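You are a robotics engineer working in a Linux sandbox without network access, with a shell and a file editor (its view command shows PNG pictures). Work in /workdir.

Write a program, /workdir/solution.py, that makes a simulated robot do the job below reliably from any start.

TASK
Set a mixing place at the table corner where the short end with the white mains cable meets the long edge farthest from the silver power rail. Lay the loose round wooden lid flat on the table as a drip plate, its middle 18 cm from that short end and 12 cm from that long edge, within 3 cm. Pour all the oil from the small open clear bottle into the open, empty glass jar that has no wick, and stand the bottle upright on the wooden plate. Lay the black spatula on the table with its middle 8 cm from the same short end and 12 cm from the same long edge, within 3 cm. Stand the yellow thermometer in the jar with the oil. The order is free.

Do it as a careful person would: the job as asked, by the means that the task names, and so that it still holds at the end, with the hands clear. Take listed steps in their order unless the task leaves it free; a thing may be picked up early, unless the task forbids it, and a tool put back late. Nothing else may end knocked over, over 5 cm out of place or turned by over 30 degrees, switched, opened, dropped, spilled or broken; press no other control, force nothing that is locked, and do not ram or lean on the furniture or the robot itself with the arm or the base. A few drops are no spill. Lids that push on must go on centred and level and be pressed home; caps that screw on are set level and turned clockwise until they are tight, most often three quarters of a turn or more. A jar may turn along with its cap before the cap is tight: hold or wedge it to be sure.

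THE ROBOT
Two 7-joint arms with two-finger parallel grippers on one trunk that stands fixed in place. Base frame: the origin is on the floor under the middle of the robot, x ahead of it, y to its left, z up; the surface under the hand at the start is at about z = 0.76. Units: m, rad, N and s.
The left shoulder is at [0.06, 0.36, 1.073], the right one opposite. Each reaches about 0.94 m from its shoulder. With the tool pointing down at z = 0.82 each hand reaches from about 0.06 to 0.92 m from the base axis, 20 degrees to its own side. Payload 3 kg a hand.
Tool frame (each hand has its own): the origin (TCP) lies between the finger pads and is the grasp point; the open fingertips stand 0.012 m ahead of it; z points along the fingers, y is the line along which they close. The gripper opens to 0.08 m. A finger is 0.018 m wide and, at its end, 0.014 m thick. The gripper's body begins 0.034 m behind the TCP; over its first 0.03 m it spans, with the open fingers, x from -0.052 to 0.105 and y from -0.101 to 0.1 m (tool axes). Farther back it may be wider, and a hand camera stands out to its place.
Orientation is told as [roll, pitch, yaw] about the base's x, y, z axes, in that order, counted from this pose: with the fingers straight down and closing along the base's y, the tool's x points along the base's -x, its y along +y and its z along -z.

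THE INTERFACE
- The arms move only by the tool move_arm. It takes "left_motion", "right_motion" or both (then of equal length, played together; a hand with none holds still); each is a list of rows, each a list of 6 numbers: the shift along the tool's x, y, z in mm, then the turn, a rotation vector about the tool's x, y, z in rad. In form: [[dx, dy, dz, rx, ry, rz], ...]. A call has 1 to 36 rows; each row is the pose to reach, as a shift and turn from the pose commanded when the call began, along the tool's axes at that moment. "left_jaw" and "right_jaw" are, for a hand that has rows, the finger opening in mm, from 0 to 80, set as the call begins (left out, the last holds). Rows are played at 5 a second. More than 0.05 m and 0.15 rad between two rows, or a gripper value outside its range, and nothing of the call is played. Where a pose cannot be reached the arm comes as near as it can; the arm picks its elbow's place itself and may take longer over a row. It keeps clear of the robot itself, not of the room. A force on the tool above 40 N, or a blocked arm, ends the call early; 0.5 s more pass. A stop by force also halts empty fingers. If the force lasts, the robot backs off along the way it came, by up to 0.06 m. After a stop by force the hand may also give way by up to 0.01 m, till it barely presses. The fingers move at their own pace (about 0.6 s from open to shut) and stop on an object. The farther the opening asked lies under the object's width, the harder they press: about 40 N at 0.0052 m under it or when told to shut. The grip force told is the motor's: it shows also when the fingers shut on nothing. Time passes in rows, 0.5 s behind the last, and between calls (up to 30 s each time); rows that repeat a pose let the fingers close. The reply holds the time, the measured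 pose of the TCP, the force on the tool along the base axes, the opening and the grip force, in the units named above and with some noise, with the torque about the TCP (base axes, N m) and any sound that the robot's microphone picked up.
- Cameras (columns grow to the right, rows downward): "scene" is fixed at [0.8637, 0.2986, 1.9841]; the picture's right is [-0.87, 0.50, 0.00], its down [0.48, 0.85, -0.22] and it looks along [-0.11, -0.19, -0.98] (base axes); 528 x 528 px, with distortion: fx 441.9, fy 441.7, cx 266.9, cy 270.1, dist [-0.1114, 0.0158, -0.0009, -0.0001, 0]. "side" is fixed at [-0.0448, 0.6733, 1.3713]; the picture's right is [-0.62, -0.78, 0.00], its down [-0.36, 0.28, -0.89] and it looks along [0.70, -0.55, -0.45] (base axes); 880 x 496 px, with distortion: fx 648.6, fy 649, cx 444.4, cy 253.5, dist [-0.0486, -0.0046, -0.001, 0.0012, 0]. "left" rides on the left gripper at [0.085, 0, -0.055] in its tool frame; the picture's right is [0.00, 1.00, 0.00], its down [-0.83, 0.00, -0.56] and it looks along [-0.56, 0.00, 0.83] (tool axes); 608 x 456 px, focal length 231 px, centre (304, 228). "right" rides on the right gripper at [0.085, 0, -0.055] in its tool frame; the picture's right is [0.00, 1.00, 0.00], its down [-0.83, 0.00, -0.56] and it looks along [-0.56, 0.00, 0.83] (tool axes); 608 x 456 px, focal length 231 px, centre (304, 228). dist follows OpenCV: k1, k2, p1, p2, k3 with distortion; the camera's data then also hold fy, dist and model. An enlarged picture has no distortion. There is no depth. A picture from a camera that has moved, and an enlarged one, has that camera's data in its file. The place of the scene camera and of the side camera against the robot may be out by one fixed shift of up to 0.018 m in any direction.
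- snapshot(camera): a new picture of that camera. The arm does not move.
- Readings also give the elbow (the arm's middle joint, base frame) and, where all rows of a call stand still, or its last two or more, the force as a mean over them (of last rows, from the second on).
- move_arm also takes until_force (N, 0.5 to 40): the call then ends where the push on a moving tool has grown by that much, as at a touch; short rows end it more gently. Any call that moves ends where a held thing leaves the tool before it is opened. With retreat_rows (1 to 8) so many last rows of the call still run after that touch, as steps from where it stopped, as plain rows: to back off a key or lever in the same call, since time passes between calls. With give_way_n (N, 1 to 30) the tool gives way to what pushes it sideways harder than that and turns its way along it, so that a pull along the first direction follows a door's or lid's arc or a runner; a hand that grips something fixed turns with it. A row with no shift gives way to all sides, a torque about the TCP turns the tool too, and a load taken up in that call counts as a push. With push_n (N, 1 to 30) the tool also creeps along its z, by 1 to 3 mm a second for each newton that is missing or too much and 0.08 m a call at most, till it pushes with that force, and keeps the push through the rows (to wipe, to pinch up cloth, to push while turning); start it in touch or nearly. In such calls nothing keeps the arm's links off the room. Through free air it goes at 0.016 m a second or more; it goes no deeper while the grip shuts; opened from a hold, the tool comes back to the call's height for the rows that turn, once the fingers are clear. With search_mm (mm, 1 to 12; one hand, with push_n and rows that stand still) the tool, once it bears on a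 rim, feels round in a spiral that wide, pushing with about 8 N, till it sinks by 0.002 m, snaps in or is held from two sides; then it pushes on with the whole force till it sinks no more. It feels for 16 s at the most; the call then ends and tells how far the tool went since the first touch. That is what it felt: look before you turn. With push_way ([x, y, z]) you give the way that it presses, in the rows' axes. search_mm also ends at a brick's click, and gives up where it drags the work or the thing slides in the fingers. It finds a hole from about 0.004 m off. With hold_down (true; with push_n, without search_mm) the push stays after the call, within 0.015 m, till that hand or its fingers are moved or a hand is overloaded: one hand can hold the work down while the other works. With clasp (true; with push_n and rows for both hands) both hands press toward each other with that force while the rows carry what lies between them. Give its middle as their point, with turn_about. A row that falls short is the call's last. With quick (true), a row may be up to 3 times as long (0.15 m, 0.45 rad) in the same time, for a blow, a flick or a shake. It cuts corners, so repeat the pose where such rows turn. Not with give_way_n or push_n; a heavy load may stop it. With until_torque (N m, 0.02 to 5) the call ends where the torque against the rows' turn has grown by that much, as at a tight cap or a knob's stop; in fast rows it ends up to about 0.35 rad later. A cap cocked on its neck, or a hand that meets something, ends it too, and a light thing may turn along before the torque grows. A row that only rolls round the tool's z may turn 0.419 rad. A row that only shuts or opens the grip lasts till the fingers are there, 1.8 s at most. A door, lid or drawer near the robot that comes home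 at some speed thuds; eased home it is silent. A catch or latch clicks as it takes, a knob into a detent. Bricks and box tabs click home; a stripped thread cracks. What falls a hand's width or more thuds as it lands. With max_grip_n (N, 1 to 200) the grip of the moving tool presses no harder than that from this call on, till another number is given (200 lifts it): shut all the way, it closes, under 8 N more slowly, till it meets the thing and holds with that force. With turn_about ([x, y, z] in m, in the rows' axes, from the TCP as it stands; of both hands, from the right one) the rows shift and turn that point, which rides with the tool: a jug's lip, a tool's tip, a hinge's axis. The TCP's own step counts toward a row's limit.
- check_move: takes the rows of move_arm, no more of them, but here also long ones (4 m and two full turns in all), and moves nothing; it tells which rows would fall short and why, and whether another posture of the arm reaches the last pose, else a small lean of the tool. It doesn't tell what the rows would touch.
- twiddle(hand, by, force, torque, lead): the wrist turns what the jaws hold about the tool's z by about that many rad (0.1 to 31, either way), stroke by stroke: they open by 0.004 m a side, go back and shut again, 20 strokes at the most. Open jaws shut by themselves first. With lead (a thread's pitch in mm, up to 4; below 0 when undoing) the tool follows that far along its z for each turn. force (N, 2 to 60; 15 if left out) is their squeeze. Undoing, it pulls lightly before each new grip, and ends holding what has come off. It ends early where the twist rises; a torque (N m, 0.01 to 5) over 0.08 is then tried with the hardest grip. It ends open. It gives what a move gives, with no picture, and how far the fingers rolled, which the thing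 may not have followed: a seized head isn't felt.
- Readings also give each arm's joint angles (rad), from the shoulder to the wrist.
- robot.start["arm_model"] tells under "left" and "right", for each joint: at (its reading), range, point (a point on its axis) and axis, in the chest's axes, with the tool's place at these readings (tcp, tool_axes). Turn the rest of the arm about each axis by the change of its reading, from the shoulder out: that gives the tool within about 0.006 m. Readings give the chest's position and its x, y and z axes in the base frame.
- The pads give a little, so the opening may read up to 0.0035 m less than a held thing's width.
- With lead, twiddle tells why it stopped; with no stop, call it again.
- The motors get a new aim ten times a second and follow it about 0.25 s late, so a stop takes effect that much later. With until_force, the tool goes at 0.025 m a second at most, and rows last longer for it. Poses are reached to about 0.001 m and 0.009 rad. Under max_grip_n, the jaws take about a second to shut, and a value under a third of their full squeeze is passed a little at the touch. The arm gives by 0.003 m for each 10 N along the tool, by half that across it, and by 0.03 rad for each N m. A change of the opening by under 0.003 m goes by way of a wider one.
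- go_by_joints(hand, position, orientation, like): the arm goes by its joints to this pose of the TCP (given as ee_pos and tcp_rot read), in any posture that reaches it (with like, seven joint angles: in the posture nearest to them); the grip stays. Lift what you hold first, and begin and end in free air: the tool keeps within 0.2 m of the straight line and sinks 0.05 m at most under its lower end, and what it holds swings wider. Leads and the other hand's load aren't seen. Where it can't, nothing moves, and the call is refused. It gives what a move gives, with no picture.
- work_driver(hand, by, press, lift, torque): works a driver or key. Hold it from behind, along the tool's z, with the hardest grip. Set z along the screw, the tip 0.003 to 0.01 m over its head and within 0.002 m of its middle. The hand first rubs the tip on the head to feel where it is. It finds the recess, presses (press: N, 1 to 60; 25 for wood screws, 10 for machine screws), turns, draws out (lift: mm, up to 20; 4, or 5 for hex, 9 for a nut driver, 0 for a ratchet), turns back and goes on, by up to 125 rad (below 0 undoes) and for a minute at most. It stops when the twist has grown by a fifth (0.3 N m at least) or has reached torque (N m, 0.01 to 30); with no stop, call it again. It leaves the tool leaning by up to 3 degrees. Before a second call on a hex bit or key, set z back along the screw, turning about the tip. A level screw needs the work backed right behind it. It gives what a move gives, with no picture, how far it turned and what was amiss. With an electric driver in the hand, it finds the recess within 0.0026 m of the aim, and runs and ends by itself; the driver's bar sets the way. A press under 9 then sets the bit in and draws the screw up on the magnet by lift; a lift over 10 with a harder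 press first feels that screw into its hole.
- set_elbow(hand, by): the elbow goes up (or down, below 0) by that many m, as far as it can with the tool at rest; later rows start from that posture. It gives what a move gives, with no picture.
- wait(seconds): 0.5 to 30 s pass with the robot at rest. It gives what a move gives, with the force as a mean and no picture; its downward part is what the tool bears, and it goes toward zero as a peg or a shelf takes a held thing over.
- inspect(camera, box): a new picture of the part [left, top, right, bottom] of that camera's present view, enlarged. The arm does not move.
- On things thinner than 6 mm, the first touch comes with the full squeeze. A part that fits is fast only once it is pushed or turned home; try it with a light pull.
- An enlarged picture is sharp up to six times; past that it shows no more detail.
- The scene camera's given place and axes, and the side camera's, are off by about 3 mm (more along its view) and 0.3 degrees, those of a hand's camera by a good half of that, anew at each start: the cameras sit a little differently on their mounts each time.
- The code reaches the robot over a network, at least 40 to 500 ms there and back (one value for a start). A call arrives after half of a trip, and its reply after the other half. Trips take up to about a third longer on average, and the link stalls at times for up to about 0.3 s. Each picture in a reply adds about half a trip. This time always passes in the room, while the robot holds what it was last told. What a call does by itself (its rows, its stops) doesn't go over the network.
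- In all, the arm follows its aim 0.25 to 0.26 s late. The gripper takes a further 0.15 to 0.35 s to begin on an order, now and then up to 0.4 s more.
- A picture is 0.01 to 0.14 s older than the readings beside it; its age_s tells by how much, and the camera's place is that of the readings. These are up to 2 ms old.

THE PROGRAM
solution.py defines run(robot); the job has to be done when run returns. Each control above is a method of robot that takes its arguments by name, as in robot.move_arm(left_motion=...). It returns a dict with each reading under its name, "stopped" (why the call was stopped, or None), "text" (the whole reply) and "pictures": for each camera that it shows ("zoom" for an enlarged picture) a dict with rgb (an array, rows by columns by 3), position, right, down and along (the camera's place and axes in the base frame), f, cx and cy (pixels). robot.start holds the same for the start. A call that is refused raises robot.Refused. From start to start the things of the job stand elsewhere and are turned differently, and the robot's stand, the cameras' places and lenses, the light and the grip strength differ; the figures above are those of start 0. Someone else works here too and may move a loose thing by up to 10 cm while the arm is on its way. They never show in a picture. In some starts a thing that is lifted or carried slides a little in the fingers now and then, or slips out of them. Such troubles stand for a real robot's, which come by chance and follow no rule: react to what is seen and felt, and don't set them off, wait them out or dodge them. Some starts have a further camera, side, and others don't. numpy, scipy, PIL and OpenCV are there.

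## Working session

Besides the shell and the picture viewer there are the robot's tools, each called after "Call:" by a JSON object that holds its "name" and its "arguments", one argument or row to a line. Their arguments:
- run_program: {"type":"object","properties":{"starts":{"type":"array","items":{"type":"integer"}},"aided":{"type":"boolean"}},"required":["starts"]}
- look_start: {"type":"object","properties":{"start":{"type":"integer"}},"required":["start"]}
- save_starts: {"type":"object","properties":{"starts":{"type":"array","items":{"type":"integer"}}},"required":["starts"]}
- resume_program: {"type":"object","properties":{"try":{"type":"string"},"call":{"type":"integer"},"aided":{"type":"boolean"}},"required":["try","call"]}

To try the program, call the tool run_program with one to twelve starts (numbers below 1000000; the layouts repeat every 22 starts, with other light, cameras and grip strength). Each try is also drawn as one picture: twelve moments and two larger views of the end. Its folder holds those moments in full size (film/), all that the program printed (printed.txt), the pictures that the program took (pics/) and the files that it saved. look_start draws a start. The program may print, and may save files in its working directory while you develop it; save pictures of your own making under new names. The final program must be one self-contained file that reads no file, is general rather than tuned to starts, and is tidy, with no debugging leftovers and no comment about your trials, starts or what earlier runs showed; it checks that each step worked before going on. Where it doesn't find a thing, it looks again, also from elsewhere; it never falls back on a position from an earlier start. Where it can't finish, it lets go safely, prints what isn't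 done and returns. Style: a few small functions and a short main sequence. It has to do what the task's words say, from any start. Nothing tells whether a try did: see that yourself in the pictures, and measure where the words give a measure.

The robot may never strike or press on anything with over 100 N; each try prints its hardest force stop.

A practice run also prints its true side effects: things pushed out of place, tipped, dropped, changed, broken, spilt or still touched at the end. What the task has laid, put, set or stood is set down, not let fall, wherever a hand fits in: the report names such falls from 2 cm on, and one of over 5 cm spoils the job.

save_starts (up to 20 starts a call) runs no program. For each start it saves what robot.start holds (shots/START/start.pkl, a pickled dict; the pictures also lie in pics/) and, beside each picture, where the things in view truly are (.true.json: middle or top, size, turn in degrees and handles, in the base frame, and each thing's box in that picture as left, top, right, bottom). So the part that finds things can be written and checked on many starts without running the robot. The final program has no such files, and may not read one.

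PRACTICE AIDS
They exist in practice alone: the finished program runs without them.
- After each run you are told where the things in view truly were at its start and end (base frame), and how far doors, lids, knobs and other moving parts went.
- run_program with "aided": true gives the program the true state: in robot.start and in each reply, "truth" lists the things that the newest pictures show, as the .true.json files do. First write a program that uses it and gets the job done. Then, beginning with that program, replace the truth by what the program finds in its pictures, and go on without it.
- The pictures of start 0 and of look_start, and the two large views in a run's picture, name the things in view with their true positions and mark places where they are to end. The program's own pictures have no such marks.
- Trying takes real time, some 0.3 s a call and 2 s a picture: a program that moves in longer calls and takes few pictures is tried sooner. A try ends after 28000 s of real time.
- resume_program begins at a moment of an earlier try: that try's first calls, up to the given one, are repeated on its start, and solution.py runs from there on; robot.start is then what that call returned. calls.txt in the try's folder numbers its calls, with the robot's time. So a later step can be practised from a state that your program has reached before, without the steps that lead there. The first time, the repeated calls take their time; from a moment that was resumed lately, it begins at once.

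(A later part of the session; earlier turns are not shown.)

```bash
cd /workdir && ls && cat build.sh && cat src/a_head.py src/b_motion.py
```

```text
__pycache__
build.sh
pics
runs
scratch
shots
solution.py
src
start0
tools
view
#!/bin/bash
cd /workdir; cat src/a_head.py src/b_motion.py src/c1_pic.py src/c2_things.py src/d_bench.py src/e_job.py > scratch/core.py
if [ "$1" = dev ]; then cat scratch/core.py src/z_dev.py > solution.py; else cp scratch/core.py solution.py; fi
python3 -m py_compile solution.py; wc -l solution.py
"""Set a mixing place: drip plate, spatula, oil poured into the jar, thermometer stood in it.

A pose is (x, y, z, yaw, pitch) of the tool in the base frame. The fingers always close level;
with a positive pitch they lean towards the side of the hand camera.
A place is (x, y, z, angle) of a thing's foot. A hold is the tool's pose in the axes of the thing.
"""
import itertools
from typing import Callable, NamedTuple

import cv2
import numpy as np
from scipy.spatial.transform import Rotation

TABLE = 0.76
SAFE = TABLE + 0.27
HANDS = ("left", "right")
DOWN = np.diag([-1.0, 1.0, -1.0])
UP = np.array([0.0, 0.0, 1.0, 0.0, 0.0])
deg = np.radians


class Trouble(Exception):
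    """A step did not work as planned."""


# ---------------------------------------------------------------- geometry

def rotation(pose):
    """Tool axes (as columns) of one pose or an array of poses."""
    pose = np.asarray(pose, float)
    angles = pose[..., [4, 3]].reshape(-1, 2)
    return (Rotation.from_euler("yz", angles).as_matrix() @ DOWN).reshape(*pose.shape[:-1], 3, 3)


def heading(angle):
    return np.stack([np.cos(angle), np.sin(angle), np.zeros_like(angle)], -1)


def tool_pose(point, yaw, pitch, in_tool=(0, 0, 0)):
    """The pose that brings the tool-frame point `in_tool` to `point`."""
    pose = np.array([*point, yaw, pitch], float)
    pose[:3] -= rotation(pose) @ np.asarray(in_tool, float)
    return pose


def backed(pose, distance):
    """The pose drawn back along the fingers."""
    return tool_pose(pose[:3], pose[3], pose[4], (0, 0, distance))


def raised(pose, z):
    return pose + UP * max(0.0, z - pose[2])


def to_tool(pose, points):
    return (np.asarray(points) - pose[:3]) @ rotation(pose)


def from_tool(pose, points):
    """Tool-frame points in the base frame, for one pose or an array of poses."""
    return points @ rotation(pose).swapaxes(-1, -2) + pose[..., None, :3]


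def placed(points, places):
    """A thing's own points in the base frame, for one place or an array of places."""
    places = np.asarray(places, float)
    places = places.reshape(*places.shape[:-1], *[1] * (points.ndim - 1), 4)
    flat = (points[..., 0] + 1j * points[..., 1]) * np.exp(1j * places[..., 3])
    return np.stack([flat.real + places[..., 0], flat.imag + places[..., 1], points[..., 2] + places[..., 2]], -1)


def posed(hold, place):
    """The pose of the tool when it holds a thing at this place."""
    return np.array([*placed(hold[:3], place), hold[3] + place[3], hold[4]])


def apart(a, b):
    return np.hypot(a[..., 0] - b[..., 0], a[..., 1] - b[..., 1])


def wrapped(angle):
    return np.angle(np.exp(1j * angle))


def sweep(keys, step, turn):
    """Poses along straight lines through the key poses (last axis but one)."""
    keys = np.asarray(keys, float)
    poses = []
    for k in range(1, keys.shape[-2]):
        start, change = keys[..., k - 1, :], keys[..., k, :] - keys[..., k - 1, :]
        count = int(np.ceil(max(np.linalg.norm(change[..., :3], axis=-1).max() / step,
                                np.linalg.norm(change[..., 3:], axis=-1).max() / turn, 1)))
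        poses += [start + change * i / count for i in range(1, count + 1)]
    return np.stack(poses, -2)


def box_grid(low, high, spacing):
    return np.array(list(itertools.product(*(np.linspace(a, b, int(np.ceil((b - a) / spacing)) + 1) for a, b in zip(low, high)))))


def box_points(low, high):
    """Points on the faces of a box."""
    grid = box_grid(low, high, 0.025)
    return grid[(np.isclose(grid, low) | np.isclose(grid, high)).any(1)]


CAMERA_OUTLINE = ((0.045, -0.078), (0.06, -0.072), (0.076, -0.057), (0.094, -0.046), (0.111, -0.068), (0.092, -0.08))
BODY = np.vstack([box_points((-0.021, -0.101, -0.060), (0.021, 0.101, -0.035)),
                  box_points((-0.029, -0.101, -0.105), (0.029, 0.101, -0.080)),
                  box_points((-0.052, -0.017, -0.082), (-0.030, 0.017, -0.044)),
                  box_points((0.020, -0.080, -0.140), (0.068, 0.080, -0.115)),
                  [(x, y, z) for x, z in CAMERA_OUTLINE for y in (-0.013, 0, 0.013)]])
WRIST_RADII = np.array([0.058, 0.058, 0.048, 0.06, 0.046, 0.046, 0.05])


def finger_points(gap):
    finger = np.vstack([box_points((-0.009, gap / 2, -0.007), (0.009, gap / 2 + 0.014, 0.012)),
                        box_points((-0.010, gap / 2 + 0.01, -0.034), (0.010, gap / 2 + 0.026, -0.02))])
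    return np.vstack([finger, finger * [1, -1, 1]])


def clearance(points, obstacles):
    """Distance of each point from the nearest upright cylinder (x, y, radius, top)."""
    nearest = np.full(points.shape[:-1], np.inf)
    for x, y, radius, top in obstacles:
        beside = np.hypot(points[..., 0] - x, points[..., 1] - y) - radius
        above = points[..., 2] - top
        both = (beside > 0) & (above > 0)
        nearest = np.minimum(nearest, np.where(both, np.hypot(beside, above), np.maximum(beside, above)))
    return nearest


# ---------------------------------------------------------------- arms

class Arm:
    """One arm: its model for planning and the calls that move it."""

    def __init__(self, robot, name, readings):
        self.robot, self.name, self.readings = robot, name, readings
        model = robot.start["arm_model"][name]
        chest = np.array(robot.start["chest position"])
        self.side = 1 if name == "left" else -1
        self.zero, self.limits = np.array(model["at"]), np.array(model["range"])
        self.points, self.axes = np.array(model["point"]) + chest, np.array(model["axis"])
        self.tcp, self.tool_axes = np.array(model["tcp"]) + chest, np.array(model["tool_axes"]).T
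        self.take_up_aim(0.0)
        self.first_pose = self.pose

    def read(self, what):
        return np.array(self.readings[f"{self.name}_{what}"])

    def take_up_aim(self, yaw_near):
        """Take the measured pose for the commanded one, as the robot does at a stop."""
        _, pitch, yaw = turn = self.read("tcp_rot")
        self.aim = np.array([*self.read("ee_pos"), yaw_near + wrapped(yaw - yaw_near), pitch])
        self.aim_axes = Rotation.from_euler("xyz", turn).as_matrix() @ DOWN

    @property
    def pose(self):
        return np.array([*self.read("ee_pos"), *self.aim[3:]])

    @property
    def holding(self):
        return self.read("grip_force") > 5 and self.read("finger_gap") > 0.004

    def yaws(self, point):
        """The tool yaws over `point` that the last joint allows."""
        bearing = np.arctan2(*(point[:2] - self.points[0, :2])[::-1])
        return bearing - self.side * deg(np.arange(-135, 226, 15))

    def kinematics(self, joints):
        """Joint points, joint axes, TCP and tool axes for an array of postures."""
        turn, shift = np.eye(3)[None], np.zeros((len(joints), 3))
        points, axes = [], []
        for point, axis, angle in zip(self.points, self.axes, (joints - self.zero).T):
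            points.append(turn @ point + shift)
            turn = turn @ Rotation.from_rotvec(np.outer(angle, axis)).as_matrix()
            shift = points[-1] - turn @ point
            axes.append(turn @ axis)
        return np.stack(points, 1), np.stack(axes, 1), turn @ self.tcp + shift, turn @ self.tool_axes

    def step_to(self, goals, joints):
        """Postures for poses near the given ones, the room left in their joints and the parts of their wrists."""
        goal_axes = rotation(goals)
        for _ in range(4):
            points, axes, tcp, tool = self.kinematics(joints)
            twist = Rotation.from_matrix(goal_axes @ tool.transpose(0, 2, 1)).as_rotvec()
            miss = np.hstack([goals[:, :3] - tcp, 0.3 * twist])
            jacobian = np.concatenate([np.cross(axes, tcp[:, None] - points), 0.3 * axes], 2)
            inverse = jacobian @ np.linalg.inv(jacobian.transpose(0, 2, 1) @ jacobian + 2e-4 * np.eye(6))
            drift = -0.05 * joints * [0, 0, 1, 0, 0, 0, 0]
            rest = miss - np.einsum("nji,nj->ni", jacobian, drift)
            joints = joints + np.clip(drift + np.einsum("nji,ni->nj", inverse, rest), -0.4, 0.4)
            joints = np.clip(joints, *self.limits.T)
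        room = np.minimum(joints - self.limits[:, 0], self.limits[:, 1] - joints).min(1)
        room = np.where(np.linalg.norm(miss, axis=1) < 0.004, np.minimum(room, joints[:, 3] - 0.45), -1)
        wrist, forearm, bulge = points[:, 5], points[:, 3] - points[:, 5], -self.side * 0.075 * axes[:, 5]
        parts = [wrist, wrist + bulge, wrist + bulge + 0.25 * forearm, wrist + 0.5 * forearm,
                 *(tcp - back * tool[:, :, 2] for back in (0.14, 0.19, 0.24))]
        return joints, room, np.stack(parts, 1)

    def judge(self, routes, joints, obstacles, gap, load=None):
        """How cramped each route of key poses is, and its last posture; infinite if blocked or out of reach.

        The load, as points in the tool's axes, is checked over the first five key poses.
        """
        paths = np.concatenate([routes[:, :1], sweep(routes, 0.045, 0.25)], 1)
        joints, alive = np.tile(joints, (len(paths), 1)), np.arange(len(paths))
        room, wrists = np.zeros(paths.shape[:2]), np.zeros((*paths.shape[:2], len(WRIST_RADII), 3))
        for k in range(paths.shape[1]):
            if len(alive):
                joints[alive], room[alive, k], wrists[alive, k] = self.step_to(paths[alive, k], joints[alive])
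                alive = alive[room[alive, k] > np.minimum(0.06, room[alive, 0] - 0.02)]
        cost, loaded = np.full(len(routes), np.inf), 1 + sweep(routes[:, :5], 0.045, 0.25).shape[1]
        for i in alive:
            body = from_tool(paths[i], BODY)
            free = np.min([clearance(body, obstacles).min(1), body[..., 2].min(1) - TABLE + 0.005,
                           clearance(from_tool(paths[i], finger_points(gap)), obstacles).min(1) + 0.004,
                           (np.minimum(clearance(wrists[i], obstacles), wrists[i, ..., 2] - TABLE) - WRIST_RADII).min(1)], 0)
            if load is not None:
                free[:loaded] = np.minimum(free[:loaded], clearance(from_tool(paths[i, :loaded], load), obstacles).min(1))
            if free.min() > min(0.004, free[0] - 0.002):
                cost[i] = 10 * max(0, 1 - free.min() / 0.03) ** 2 + 8 * max(0, 1 - room[i].min() / 0.5) ** 2
        travel = np.abs(np.diff(routes, axis=1))
        return cost + 0.2 * travel[..., 3].sum(1) + np.hypot(travel[..., 0], travel[..., 1]).sum(1), joints

    def rows(self, poses):
        """The poses as shifts and turns from the commanded pose, in the tool's axes."""
        shifts = (poses[:, :3] - self.aim[:3]) @ self.aim_axes * 1000
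        return np.hstack([shifts, Rotation.from_matrix(self.aim_axes.T @ rotation(poses)).as_rotvec()]).tolist()

    def reaches(self, route):
        """Whether the robot itself finds the whole route within reach."""
        rows = self.rows(sweep([self.aim, *route], 1.0, 1.0))
        return "fall short" not in self.robot.check_move(**{self.name + "_motion": rows})["text"]

    def move(self, route, step=0.035, turn=0.12, jaw=None, **options):
        """Go through the key poses. Returns why the robot stopped early, or None."""
        poses = sweep([self.aim, *route, route[-1]], step, turn)
        if jaw is not None:
            options[self.name + "_jaw"] = 1000 * jaw
        for part in np.array_split(poses, int(np.ceil(len(poses) / min(36, 3.0 / turn)))):
            reply = self.robot.move_arm(**{self.name + "_motion": self.rows(part)}, **options)
            self.readings.update(reply)
            turned = Rotation.from_matrix(DOWN @ rotation(part).swapaxes(1, 2)) * Rotation.from_euler("xyz", self.read("tcp_rot"))
            misses = np.linalg.norm(part[:, :3] - self.read("ee_pos"), axis=1) + 0.2 * turned.magnitude()
            if reply["stopped"] or misses[-1] > 0.018:
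                self.take_up_aim(part[misses.argmin(), 3])
                return reply["stopped"] or "out of reach"
            self.aim, self.aim_axes = part[-1].copy(), rotation(part[-1])
        return None

    def go(self, route, **options):
        """Go through the key poses in free air; raises Trouble unless the last one is reached."""
        stopped = self.move(route, **options)
        if stopped:
            raise Trouble(f"the {self.name} hand did not get there: {stopped}")

    def settle(self, pose):
        """Go to a pose close by slowly, and let later moves make up for what it is missed by."""
        self.go([pose], step=0.005)
        self.aim[:3] = self.read("ee_pos")

    def grip(self, gap, force=200):
        """Set the fingers and return the opening that they reach."""
        self.readings.update(self.robot.move_arm(**{
            self.name + "_motion": [[0] * 6] * 7, self.name + "_jaw": 1000 * gap, "max_grip_n": force}))
        return float(self.read("finger_gap"))

    def withdraw(self, gap):
        """Open the fingers, ease them off what they held and rise."""
        self.grip(gap)
        self.go([backed(self.aim, 0.021)], step=0.003)
        away = backed(self.aim, 0.04)
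        self.go([away, raised(away, SAFE)], step=0.02)
```

```bash
cd /workdir && cat src/c1_pic.py src/c2_things.py
```

```text
# ---------------------------------------------------------------- pictures

class Picture:
    """A camera picture, in logarithmic colour with the camera's cast taken out."""

    def __init__(self, data, shift=0.0):
        self.data, self.position = data, np.array(data["position"]) + shift
        self.axes = np.array([data["right"], data["down"], data["along"]]).T
        self.size = np.array(data["rgb"].shape[1::-1])
        colour = np.log(data["rgb"].astype(np.float32) + 12)
        self.colour = colour - np.median(colour - colour.mean(2, keepdims=True), axis=(0, 1))
        self.edge_maps = {}

    def pixels(self, points):
        """Where points in the base frame lie in the picture, as complex numbers column + 1j * row."""
        seen = (points - self.position) @ self.axes
        flat = (seen[..., 0] + 1j * seen[..., 1]) / np.maximum(seen[..., 2], 1e-3)
        if "dist" in self.data:
            square = np.minimum(np.abs(flat) ** 2, 1.5)
            flat = flat * (1 + self.data["dist"][0] * square + self.data["dist"][1] * square ** 2)
        return self.data["f"] * flat + complex(self.data["cx"] - 0.5, self.data["cy"] - 0.5)

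    def shows(self, points):
        at = self.pixels(points)
        return (at.real > 1) & (at.imag > 1) & (at.real < self.size[0] - 2) & (at.imag < self.size[1] - 2)

    def colours(self, points):
        return sample(self.colour, self.pixels(points))

    def edge_map(self, blur):
        """Per pixel a complex number: twice the angle of the gradient, and how much it stands out."""
        if not self.edge_maps:
            slope = slopes(cv2.GaussianBlur(self.colour, (0, 0), 0.8))
            square = (slope ** 2).sum(2)
            self.edge_maps[0] = np.dstack([square.real, square.imag, (np.abs(slope) ** 2).sum(2)])
        if blur not in self.edge_maps:
            raw = self.edge_maps[0]
            near, wide = cv2.GaussianBlur(raw, (0, 0), blur), cv2.GaussianBlur(raw[..., 2], (0, 0), 2 * blur + 1)
            level = 0.7 * near[..., 2] + 0.3 * wide + 2 * np.median(raw[..., 2]) + 1e-6
            self.edge_maps[blur] = (near[..., :2] / level[..., None]).astype(np.float32)
        return self.edge_maps[blur]

    def edge_fit(self, strokes, slack):
        """How well the strokes (..., n, 2, 3) lie along edges, give or take `slack` metres."""
        ends = self.pixels(strokes)
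        distance = np.linalg.norm(strokes.reshape(-1, 3)[::97].mean(0) - self.position)
        blur = float(np.clip(np.round(0.5 * slack * self.data["f"] / distance, 1), 0.7, 25))
        edges = sample(self.edge_map(blur), ends.mean(-1))
        direction = (ends[..., 1] - ends[..., 0]) ** 2
        fits = -(edges[..., 0] * direction.real + edges[..., 1] * direction.imag) / (np.abs(direction) + 1e-9)
        return fits.mean(-1) / np.maximum((edges[..., 0] != 0).mean(-1), 0.7)


def sample(image, at):
    """The image's values at complex pixel places; zero outside."""
    flat = np.resize(at.astype(np.complex64), (at.size // 1000 + 1, 1000))
    values = cv2.remap(image, flat.view(np.float32).reshape(*flat.shape, 2), None, cv2.INTER_LINEAR)
    return values.reshape(flat.size, -1)[:at.size].reshape(*at.shape, -1)


def slopes(image):
    """The gradient of an image as complex numbers."""
    return (cv2.Sobel(image, cv2.CV_32F, 1, 0) + 1j * cv2.Sobel(image, cv2.CV_32F, 0, 1)) / 8


def table_grid(middle, angle, reach, cell):
    """A square of points at table height; its columns run along `angle`."""
    steps = np.arange(-reach, reach + cell / 2, cell)
    return (np.array([*middle[:2], TABLE]) + steps[None, :, None] * heading(angle)
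            + steps[:, None, None] * heading(angle + np.pi / 2))


def hand_camera_shift(picture, pose, gap):
    """The correction of a hand camera's place, along its right, that makes the fingers mirror images."""
    finger = np.array(list(itertools.product([0.009], gap / 2 + np.arange(-0.002, 0.02, 0.0004),
                                             np.arange(-0.022, 0.014, 0.0004))))

    def edges(points):
        return sample(picture.edge_map(0.7), picture.pixels(from_tool(pose, points)))

    return max(np.arange(-0.005, 0.005, 0.0001), key=lambda shift: np.sum(
        edges(finger - [0, shift, 0]) * edges(finger * [1, -1, 1] - [0, shift, 0]) * [1, -1]))


def scene_camera_shift(scene, hand_pictures):
    """The correction of the scene camera's place that makes the table top match the hands' views."""
    def flat_edges(picture, points):
        slope = slopes(cv2.GaussianBlur(picture.colours(points).mean(2), (0, 0), 1.2))
        inside = cv2.erode(picture.shows(points).astype(np.uint8), np.ones((9, 9)))
        edges = inside * slope ** 2 / (np.abs(slope) ** 2 + 0.05 ** 2)
        return np.dstack([edges.real, edges.imag]).astype(np.float32)

    cell, margin, found = 0.002, 18, []
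    grid = table_grid([0.62, 0], 0.0, 0.4, cell)
    from_hands = sum(flat_edges(picture, grid) for picture in hand_pictures)[margin:-margin, margin:-margin]
    for rise in np.arange(-0.024, 0.025, 0.004):
        fit = cv2.matchTemplate(flat_edges(scene, grid - [0, 0, rise]), from_hands, cv2.TM_CCORR_NORMED)
        _, best, _, (column, row) = cv2.minMaxLoc(fit)
        found.append((best, (margin - column) * cell, (margin - row) * cell, rise))
    best, *shift = max(found)
    return np.array(shift) if best > 0.3 else np.zeros(3)


# ---------------------------------------------------------------- the table

def cloth_mask(picture, grid):
    """The table's black cloth in a view from above, and where the picture shows the room at all."""
    grey = picture.colours(grid).mean(2)
    valid = picture.shows(grid) & ((grid[..., 0] > 0.2) | (np.abs(grid[..., 1]) > 0.55))
    dark = valid & (grey < np.percentile(grey[valid], 12) + 0.45)
    dark = cv2.morphologyEx(dark.astype(np.uint8), cv2.MORPH_CLOSE, np.ones((5, 5)))
    _, labels, stats, _ = cv2.connectedComponentsWithStats(dark)
    return grey, labels == 1 + stats[1:, cv2.CC_STAT_AREA].argmax(), valid


def first_edge(cloth, valid):
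    """Rows and columns along the topmost straight edge of the cloth; None if it is out of view."""
    columns = np.flatnonzero(cloth.any(0))
    rows = cloth.argmax(0)[columns]
    seen = valid[np.maximum(rows - 4, 0), columns]
    support = np.convolve(np.bincount(rows[seen], minlength=len(cloth)), np.ones(3), "same")
    if support.max() < 55:
        return None
    top = np.argmax(support >= 55)
    on_edge = seen & (np.abs(rows - top - support[top:top + 5].argmax()) <= 3)
    return rows[on_edge] - 1, columns[on_edge]


def find_corner(picture):
    """The corner of the mixing place, and the directions away from its short end and its long edge."""
    cell = 0.004
    grey, cloth, valid = cloth_mask(picture, table_grid([0.8, 0], 0.0, 1.3, cell))
    slope = slopes(cv2.GaussianBlur(cloth.astype(np.float32), (0, 0), 3))
    angle = np.angle(np.sum(slope ** 4 * cv2.erode(valid.astype(np.uint8), np.ones((21, 21))))) / 4
    grid = table_grid([0.8, 0], angle, 1.3, cell)
    grey, cloth, valid = cloth_mask(picture, grid)
    bright = (valid & ~cloth).astype(np.float32)
    thin_and_white = cv2.morphologyEx(grey, cv2.MORPH_TOPHAT, np.ones((7, 7))) > 0.7
    corners = []
    for flip, turns in itertools.product((1, -1), range(4)):
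        points, on_cloth, in_view, light, white = (
            np.rot90(layer, turns)[::flip] for layer in (grid, cloth, valid, bright, thin_and_white))
        long_edge, short_end = first_edge(on_cloth, in_view), first_edge(on_cloth.T, in_view.T)
        if long_edge is None or short_end is None:
            continue
        top, left = int(np.median(long_edge[0])), int(np.median(short_end[0]))
        band, flank = cv2.blur(light, (170, 11)), cv2.blur(on_cloth.astype(np.float32), (170, 7))
        rail = (band * np.roll(flank, 20, 0) * np.roll(flank, -20, 0)).max(1)
        row = rail.argmax()
        cable = white[max(row - 15, 0):row + 15, left + 5:left + 45].any(0).mean()
        farthest = row - top > np.flatnonzero(on_cloth.any(1)).max() - row or row - top > 120
        corners.append((farthest * rail[row] * cable, points[long_edge], points[short_end[::-1]], points[top + 50, left + 50]))
    if not corners or max(c[0] for c in corners) < 0.15:
        return None
    _, long_edge, short_end, inside = max(corners, key=lambda c: c[0])
    spread = np.vstack([long_edge - long_edge.mean(0), np.cross(short_end - short_end.mean(0), [0, 0, 1])])
    along = np.linalg.svd(spread, full_matrices=False)[2][0]
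    across = np.cross(along, [0, 0, 1])
    corner = along * np.median(short_end @ along) + across * np.median(long_edge @ across) + [0, 0, TABLE]
    return corner, along * np.sign((inside - corner) @ along), across * np.sign((inside - corner) @ across)


# ---------------------------------------------------------------- the things

def strokes(corners, z, count, closed=True):
    """Short strokes spread evenly along a polygon at height z, all given in mm."""
    corners = np.array([*corners, corners[0]] if closed else corners, float)
    run = np.append(0, np.cumsum(np.linalg.norm(np.diff(corners, axis=0), axis=1)))
    at = (np.arange(count)[:, None] + 0.5) * run[-1] / count + [-0.5, 0.5]
    return np.stack([np.interp(at, run, corners[:, 0]), np.interp(at, run, corners[:, 1]), np.full(at.shape, z)], -1) / 1000


def ring(radius, z, count, span=180):
    """Strokes along a circle, to `span` degrees on both sides of the x axis."""
    return strokes(radius * heading(deg(np.linspace(-span, span, 181)))[:, :2], z, count, False)


def flanks(radius, heights):
    """Strokes along both sides of an upright cylinder that is seen from its x side."""
    return np.vstack([strokes([(-1, y), (1, y)], z, 1, False) for z in heights for y in (-radius, radius)])


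def rounded_box(x0, x1, half, bevel):
    side = [(x0, half - bevel), (x0 + 0.3 * bevel, half - 0.3 * bevel), (x0 + bevel, half),
            (x1 - bevel, half), (x1 - 0.3 * bevel, half - 0.3 * bevel), (x1, half - bevel)]
    return side + [(x, -y) for x, y in side[::-1]]


def ramp(value, low, high):
    return np.clip((value - low) / (high - low), 0, 1)


def is_wood(colours):
    return ramp(np.median(colours[..., 0] - colours[..., 2], -1), 0.12, 0.25)


def is_yellow(colours):
    return ramp(np.median(colours[..., 1] - colours[..., 2], -1), 0.25, 0.55)


def is_black(colours):
    return ramp(np.median(colours.mean(-1), -1), 4.8, 4.4)


def is_pale(colours):
    return ramp(np.percentile(colours.mean(-1), 25, -1), 4.3, 4.7)


def is_clear(colours):
    """The first half of the colours, inside a rim, is neither tinted nor much brighter than the rest."""
    inside, outside = np.split(colours, 2, -2)
    return (1 - is_wood(inside)) * ramp(inside.mean(-1).min(-1) - outside.mean(-1).min(-1), 1.0, 0.6)


class Kind(NamedTuple):
    """What a thing looks like, in its own axes with the origin under it."""
    radius: float
    height: float
    outline: np.ndarray
    spots: np.ndarray
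    colour_test: Callable
    least_fit: float
    long: bool = False

    @property
    def extent(self):
        return np.hypot(self.outline[..., 0], self.outline[..., 1]).max()


SPATULA_EDGE = ((-103, -7), (-100, -2), (-93, 0), (-50, -0.5), (0, 0.5), (38, 4.5), (53, 16), (65, 19), (80, 19), (95, 16),
                (102, 9), (103.5, -18), (80, -19.5), (55, -19), (38, -9.5), (25, -7.5), (0, -10), (-45, -13.5), (-90, -14.5),
                (-99, -12))
PROBE_TIP = np.array([0.154, 0, 0.006])
KINDS = {
    "lid": Kind(0.037, 0.018, np.vstack([ring(36.5, 18, 36), ring(36.5, 9, 10, 80)]), ring(30, 18, 8)[:, 0], is_wood, 0.6),
    "jar": Kind(0.036, 0.079, np.vstack([ring(35, 78.5, 36), ring(35, 2, 14, 85), flanks(35.5, range(15, 70, 12))]),
                np.vstack([ring(28, 79, 10)[:, 0], ring(44, 79, 10)[:, 0]]), is_clear, 0.62),
    "bottle": Kind(0.0245, 0.091, np.vstack([ring(20, 86, 24), ring(17, 78, 14), ring(24, 2, 14, 85),
                                             flanks(24.5, range(10, 50, 9))]),
                   np.vstack([ring(11, 91, 8)[:, 0], ring(30, 91, 8)[:, 0]]), is_clear, 0.6),
    "spatula": Kind(0.0, 0.012, np.vstack([strokes(SPATULA_EDGE, 6, 36), strokes(SPATULA_EDGE[5:15], 4, 16, False)]),
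                    strokes([(-80, -7), (0, -5), (90, 0)], 6, 7, False)[:, 0], is_black, 0.68, True),
    "thermometer": Kind(0.028, 0.028, np.vstack([
        strokes(rounded_box(-14.5, 14.5, 22.5, 10), 25, 16), strokes(rounded_box(-11.5, 3.5, 13, 1), 28, 10),
        strokes(rounded_box(5, 12, 16.5, 2), 28, 8), strokes([(20, 1.8), (150, 1.8)], 7, 10, False),
        strokes([(20, -1.8), (150, -1.8)], 7, 10, False)]),
        np.array([(x, y, 0.027) for x in (-0.006, 0.0) for y in (-0.018, 0.018)]), is_yellow, 0.5, True),
    "melter": Kind(0.075, 0.187, ring(58, 175, 36), ring(46, 184, 12)[:, 0], is_pale, 0.65),
    "closed jar": Kind(0.038, 0.092, ring(35.5, 88, 36), ring(28, 88, 12)[:, 0], is_pale, 0.65),
}
HELD_OUTLINES = {"bottle": ((1, ring(20.2, 88, 36)), (0.4, ring(16.4, 88, 36)), (-0.7, ring(23, 88, 36))),
                 "thermometer": ((1, KINDS["thermometer"].outline),)}


def climb(score, guesses, steps, slack):
    """Improve the best guesses in ever smaller steps; returns them and their scores, best first."""
    moves = np.array(list(itertools.product(*[(0, -step, step) if step else (0,) for step in steps])))
    values = np.concatenate([score(part, slack) for part in np.array_split(guesses, len(guesses) // 4000 + 1)])
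    guesses, keep = guesses[np.argsort(-values)], 240
    while slack > 0.0004:
        moves, slack, guesses, keep = moves / 2, slack / 2, guesses[:keep], max(keep // 2, 12)
        for _ in range(2):
            trials = guesses[:, None] + moves
            values = score(trials, max(slack, 0.001))
            guesses, first = np.unique(trials[np.arange(len(trials)), values.argmax(1)].round(6), axis=0, return_index=True)
            values = values.max(1)[first]
        order = np.argsort(-values)
        guesses, values = guesses[order], values[order]
    return guesses, values


def find(picture, name, middle, reach):
    """The likely places of a thing within `reach` of `middle` and how well they fit, best first."""
    kind = KINDS[name]

    def score(places, slack):
        if not kind.long:
            places = places.copy()
            places[..., 3] = np.arctan2(picture.position[1] - places[..., 1], picture.position[0] - places[..., 0])
        return (picture.edge_fit(placed(kind.outline, places), slack)
                * kind.colour_test(picture.colours(placed(kind.spots, places))))

    cell, turn = (0.007, deg(7.5)) if kind.long else (0.004, 0.0)
    spots = table_grid(middle, 0.0, reach, cell).reshape(-1, 3) + [0, 0, middle[2] - TABLE]
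    spots = spots[apart(spots, middle) <= reach]
    angles = np.arange(-np.pi, np.pi, turn) if turn else [0.0]
    guesses = np.column_stack([np.repeat(spots, len(angles), 0), np.tile(angles, len(spots))])
    guesses = guesses[kind.colour_test(picture.colours(placed(kind.spots, guesses))) > 0.3]
    if not len(guesses):
        return []
    rise = 0.003 if np.linalg.norm(picture.position - middle[:3]) < 0.25 else 0
    found = []
    for place, fit in zip(*climb(score, guesses, [cell, cell, rise, turn], cell)):
        if all(apart(place, other) > 0.02 for other, _ in found):
            found.append((np.array([*place[:2], middle[2], place[3]]), fit))
    return found


def find_hold(picture, pose, name, hold):
    """The hold on a thing as the hand camera shows it, and how well it fits."""
    def score(holds, slack):
        def fit(outline):
            in_tool = (outline.reshape(-1, 3) - holds[..., None, :3]) @ rotation(holds)
            return picture.edge_fit(from_tool(pose, in_tool).reshape(*holds.shape[:-1], -1, 2, 3), slack)
        return sum(weight * fit(outline) for weight, outline in HELD_OUTLINES[name])

    tilts = deg(np.arange(-30, 31, 5)) if KINDS[name].long else [0]
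    shifts = np.arange(-0.021, 0.022, 0.003)
    guesses = hold + np.array(list(itertools.product(shifts, [0], shifts, [0], tilts)))
    steps = [0.003, 0.002, 0.003, deg(2) * KINDS[name].long, deg(5) * KINDS[name].long]
    holds, fits = climb(score, guesses, steps, 0.003)
    return holds[0], fits[0]
```

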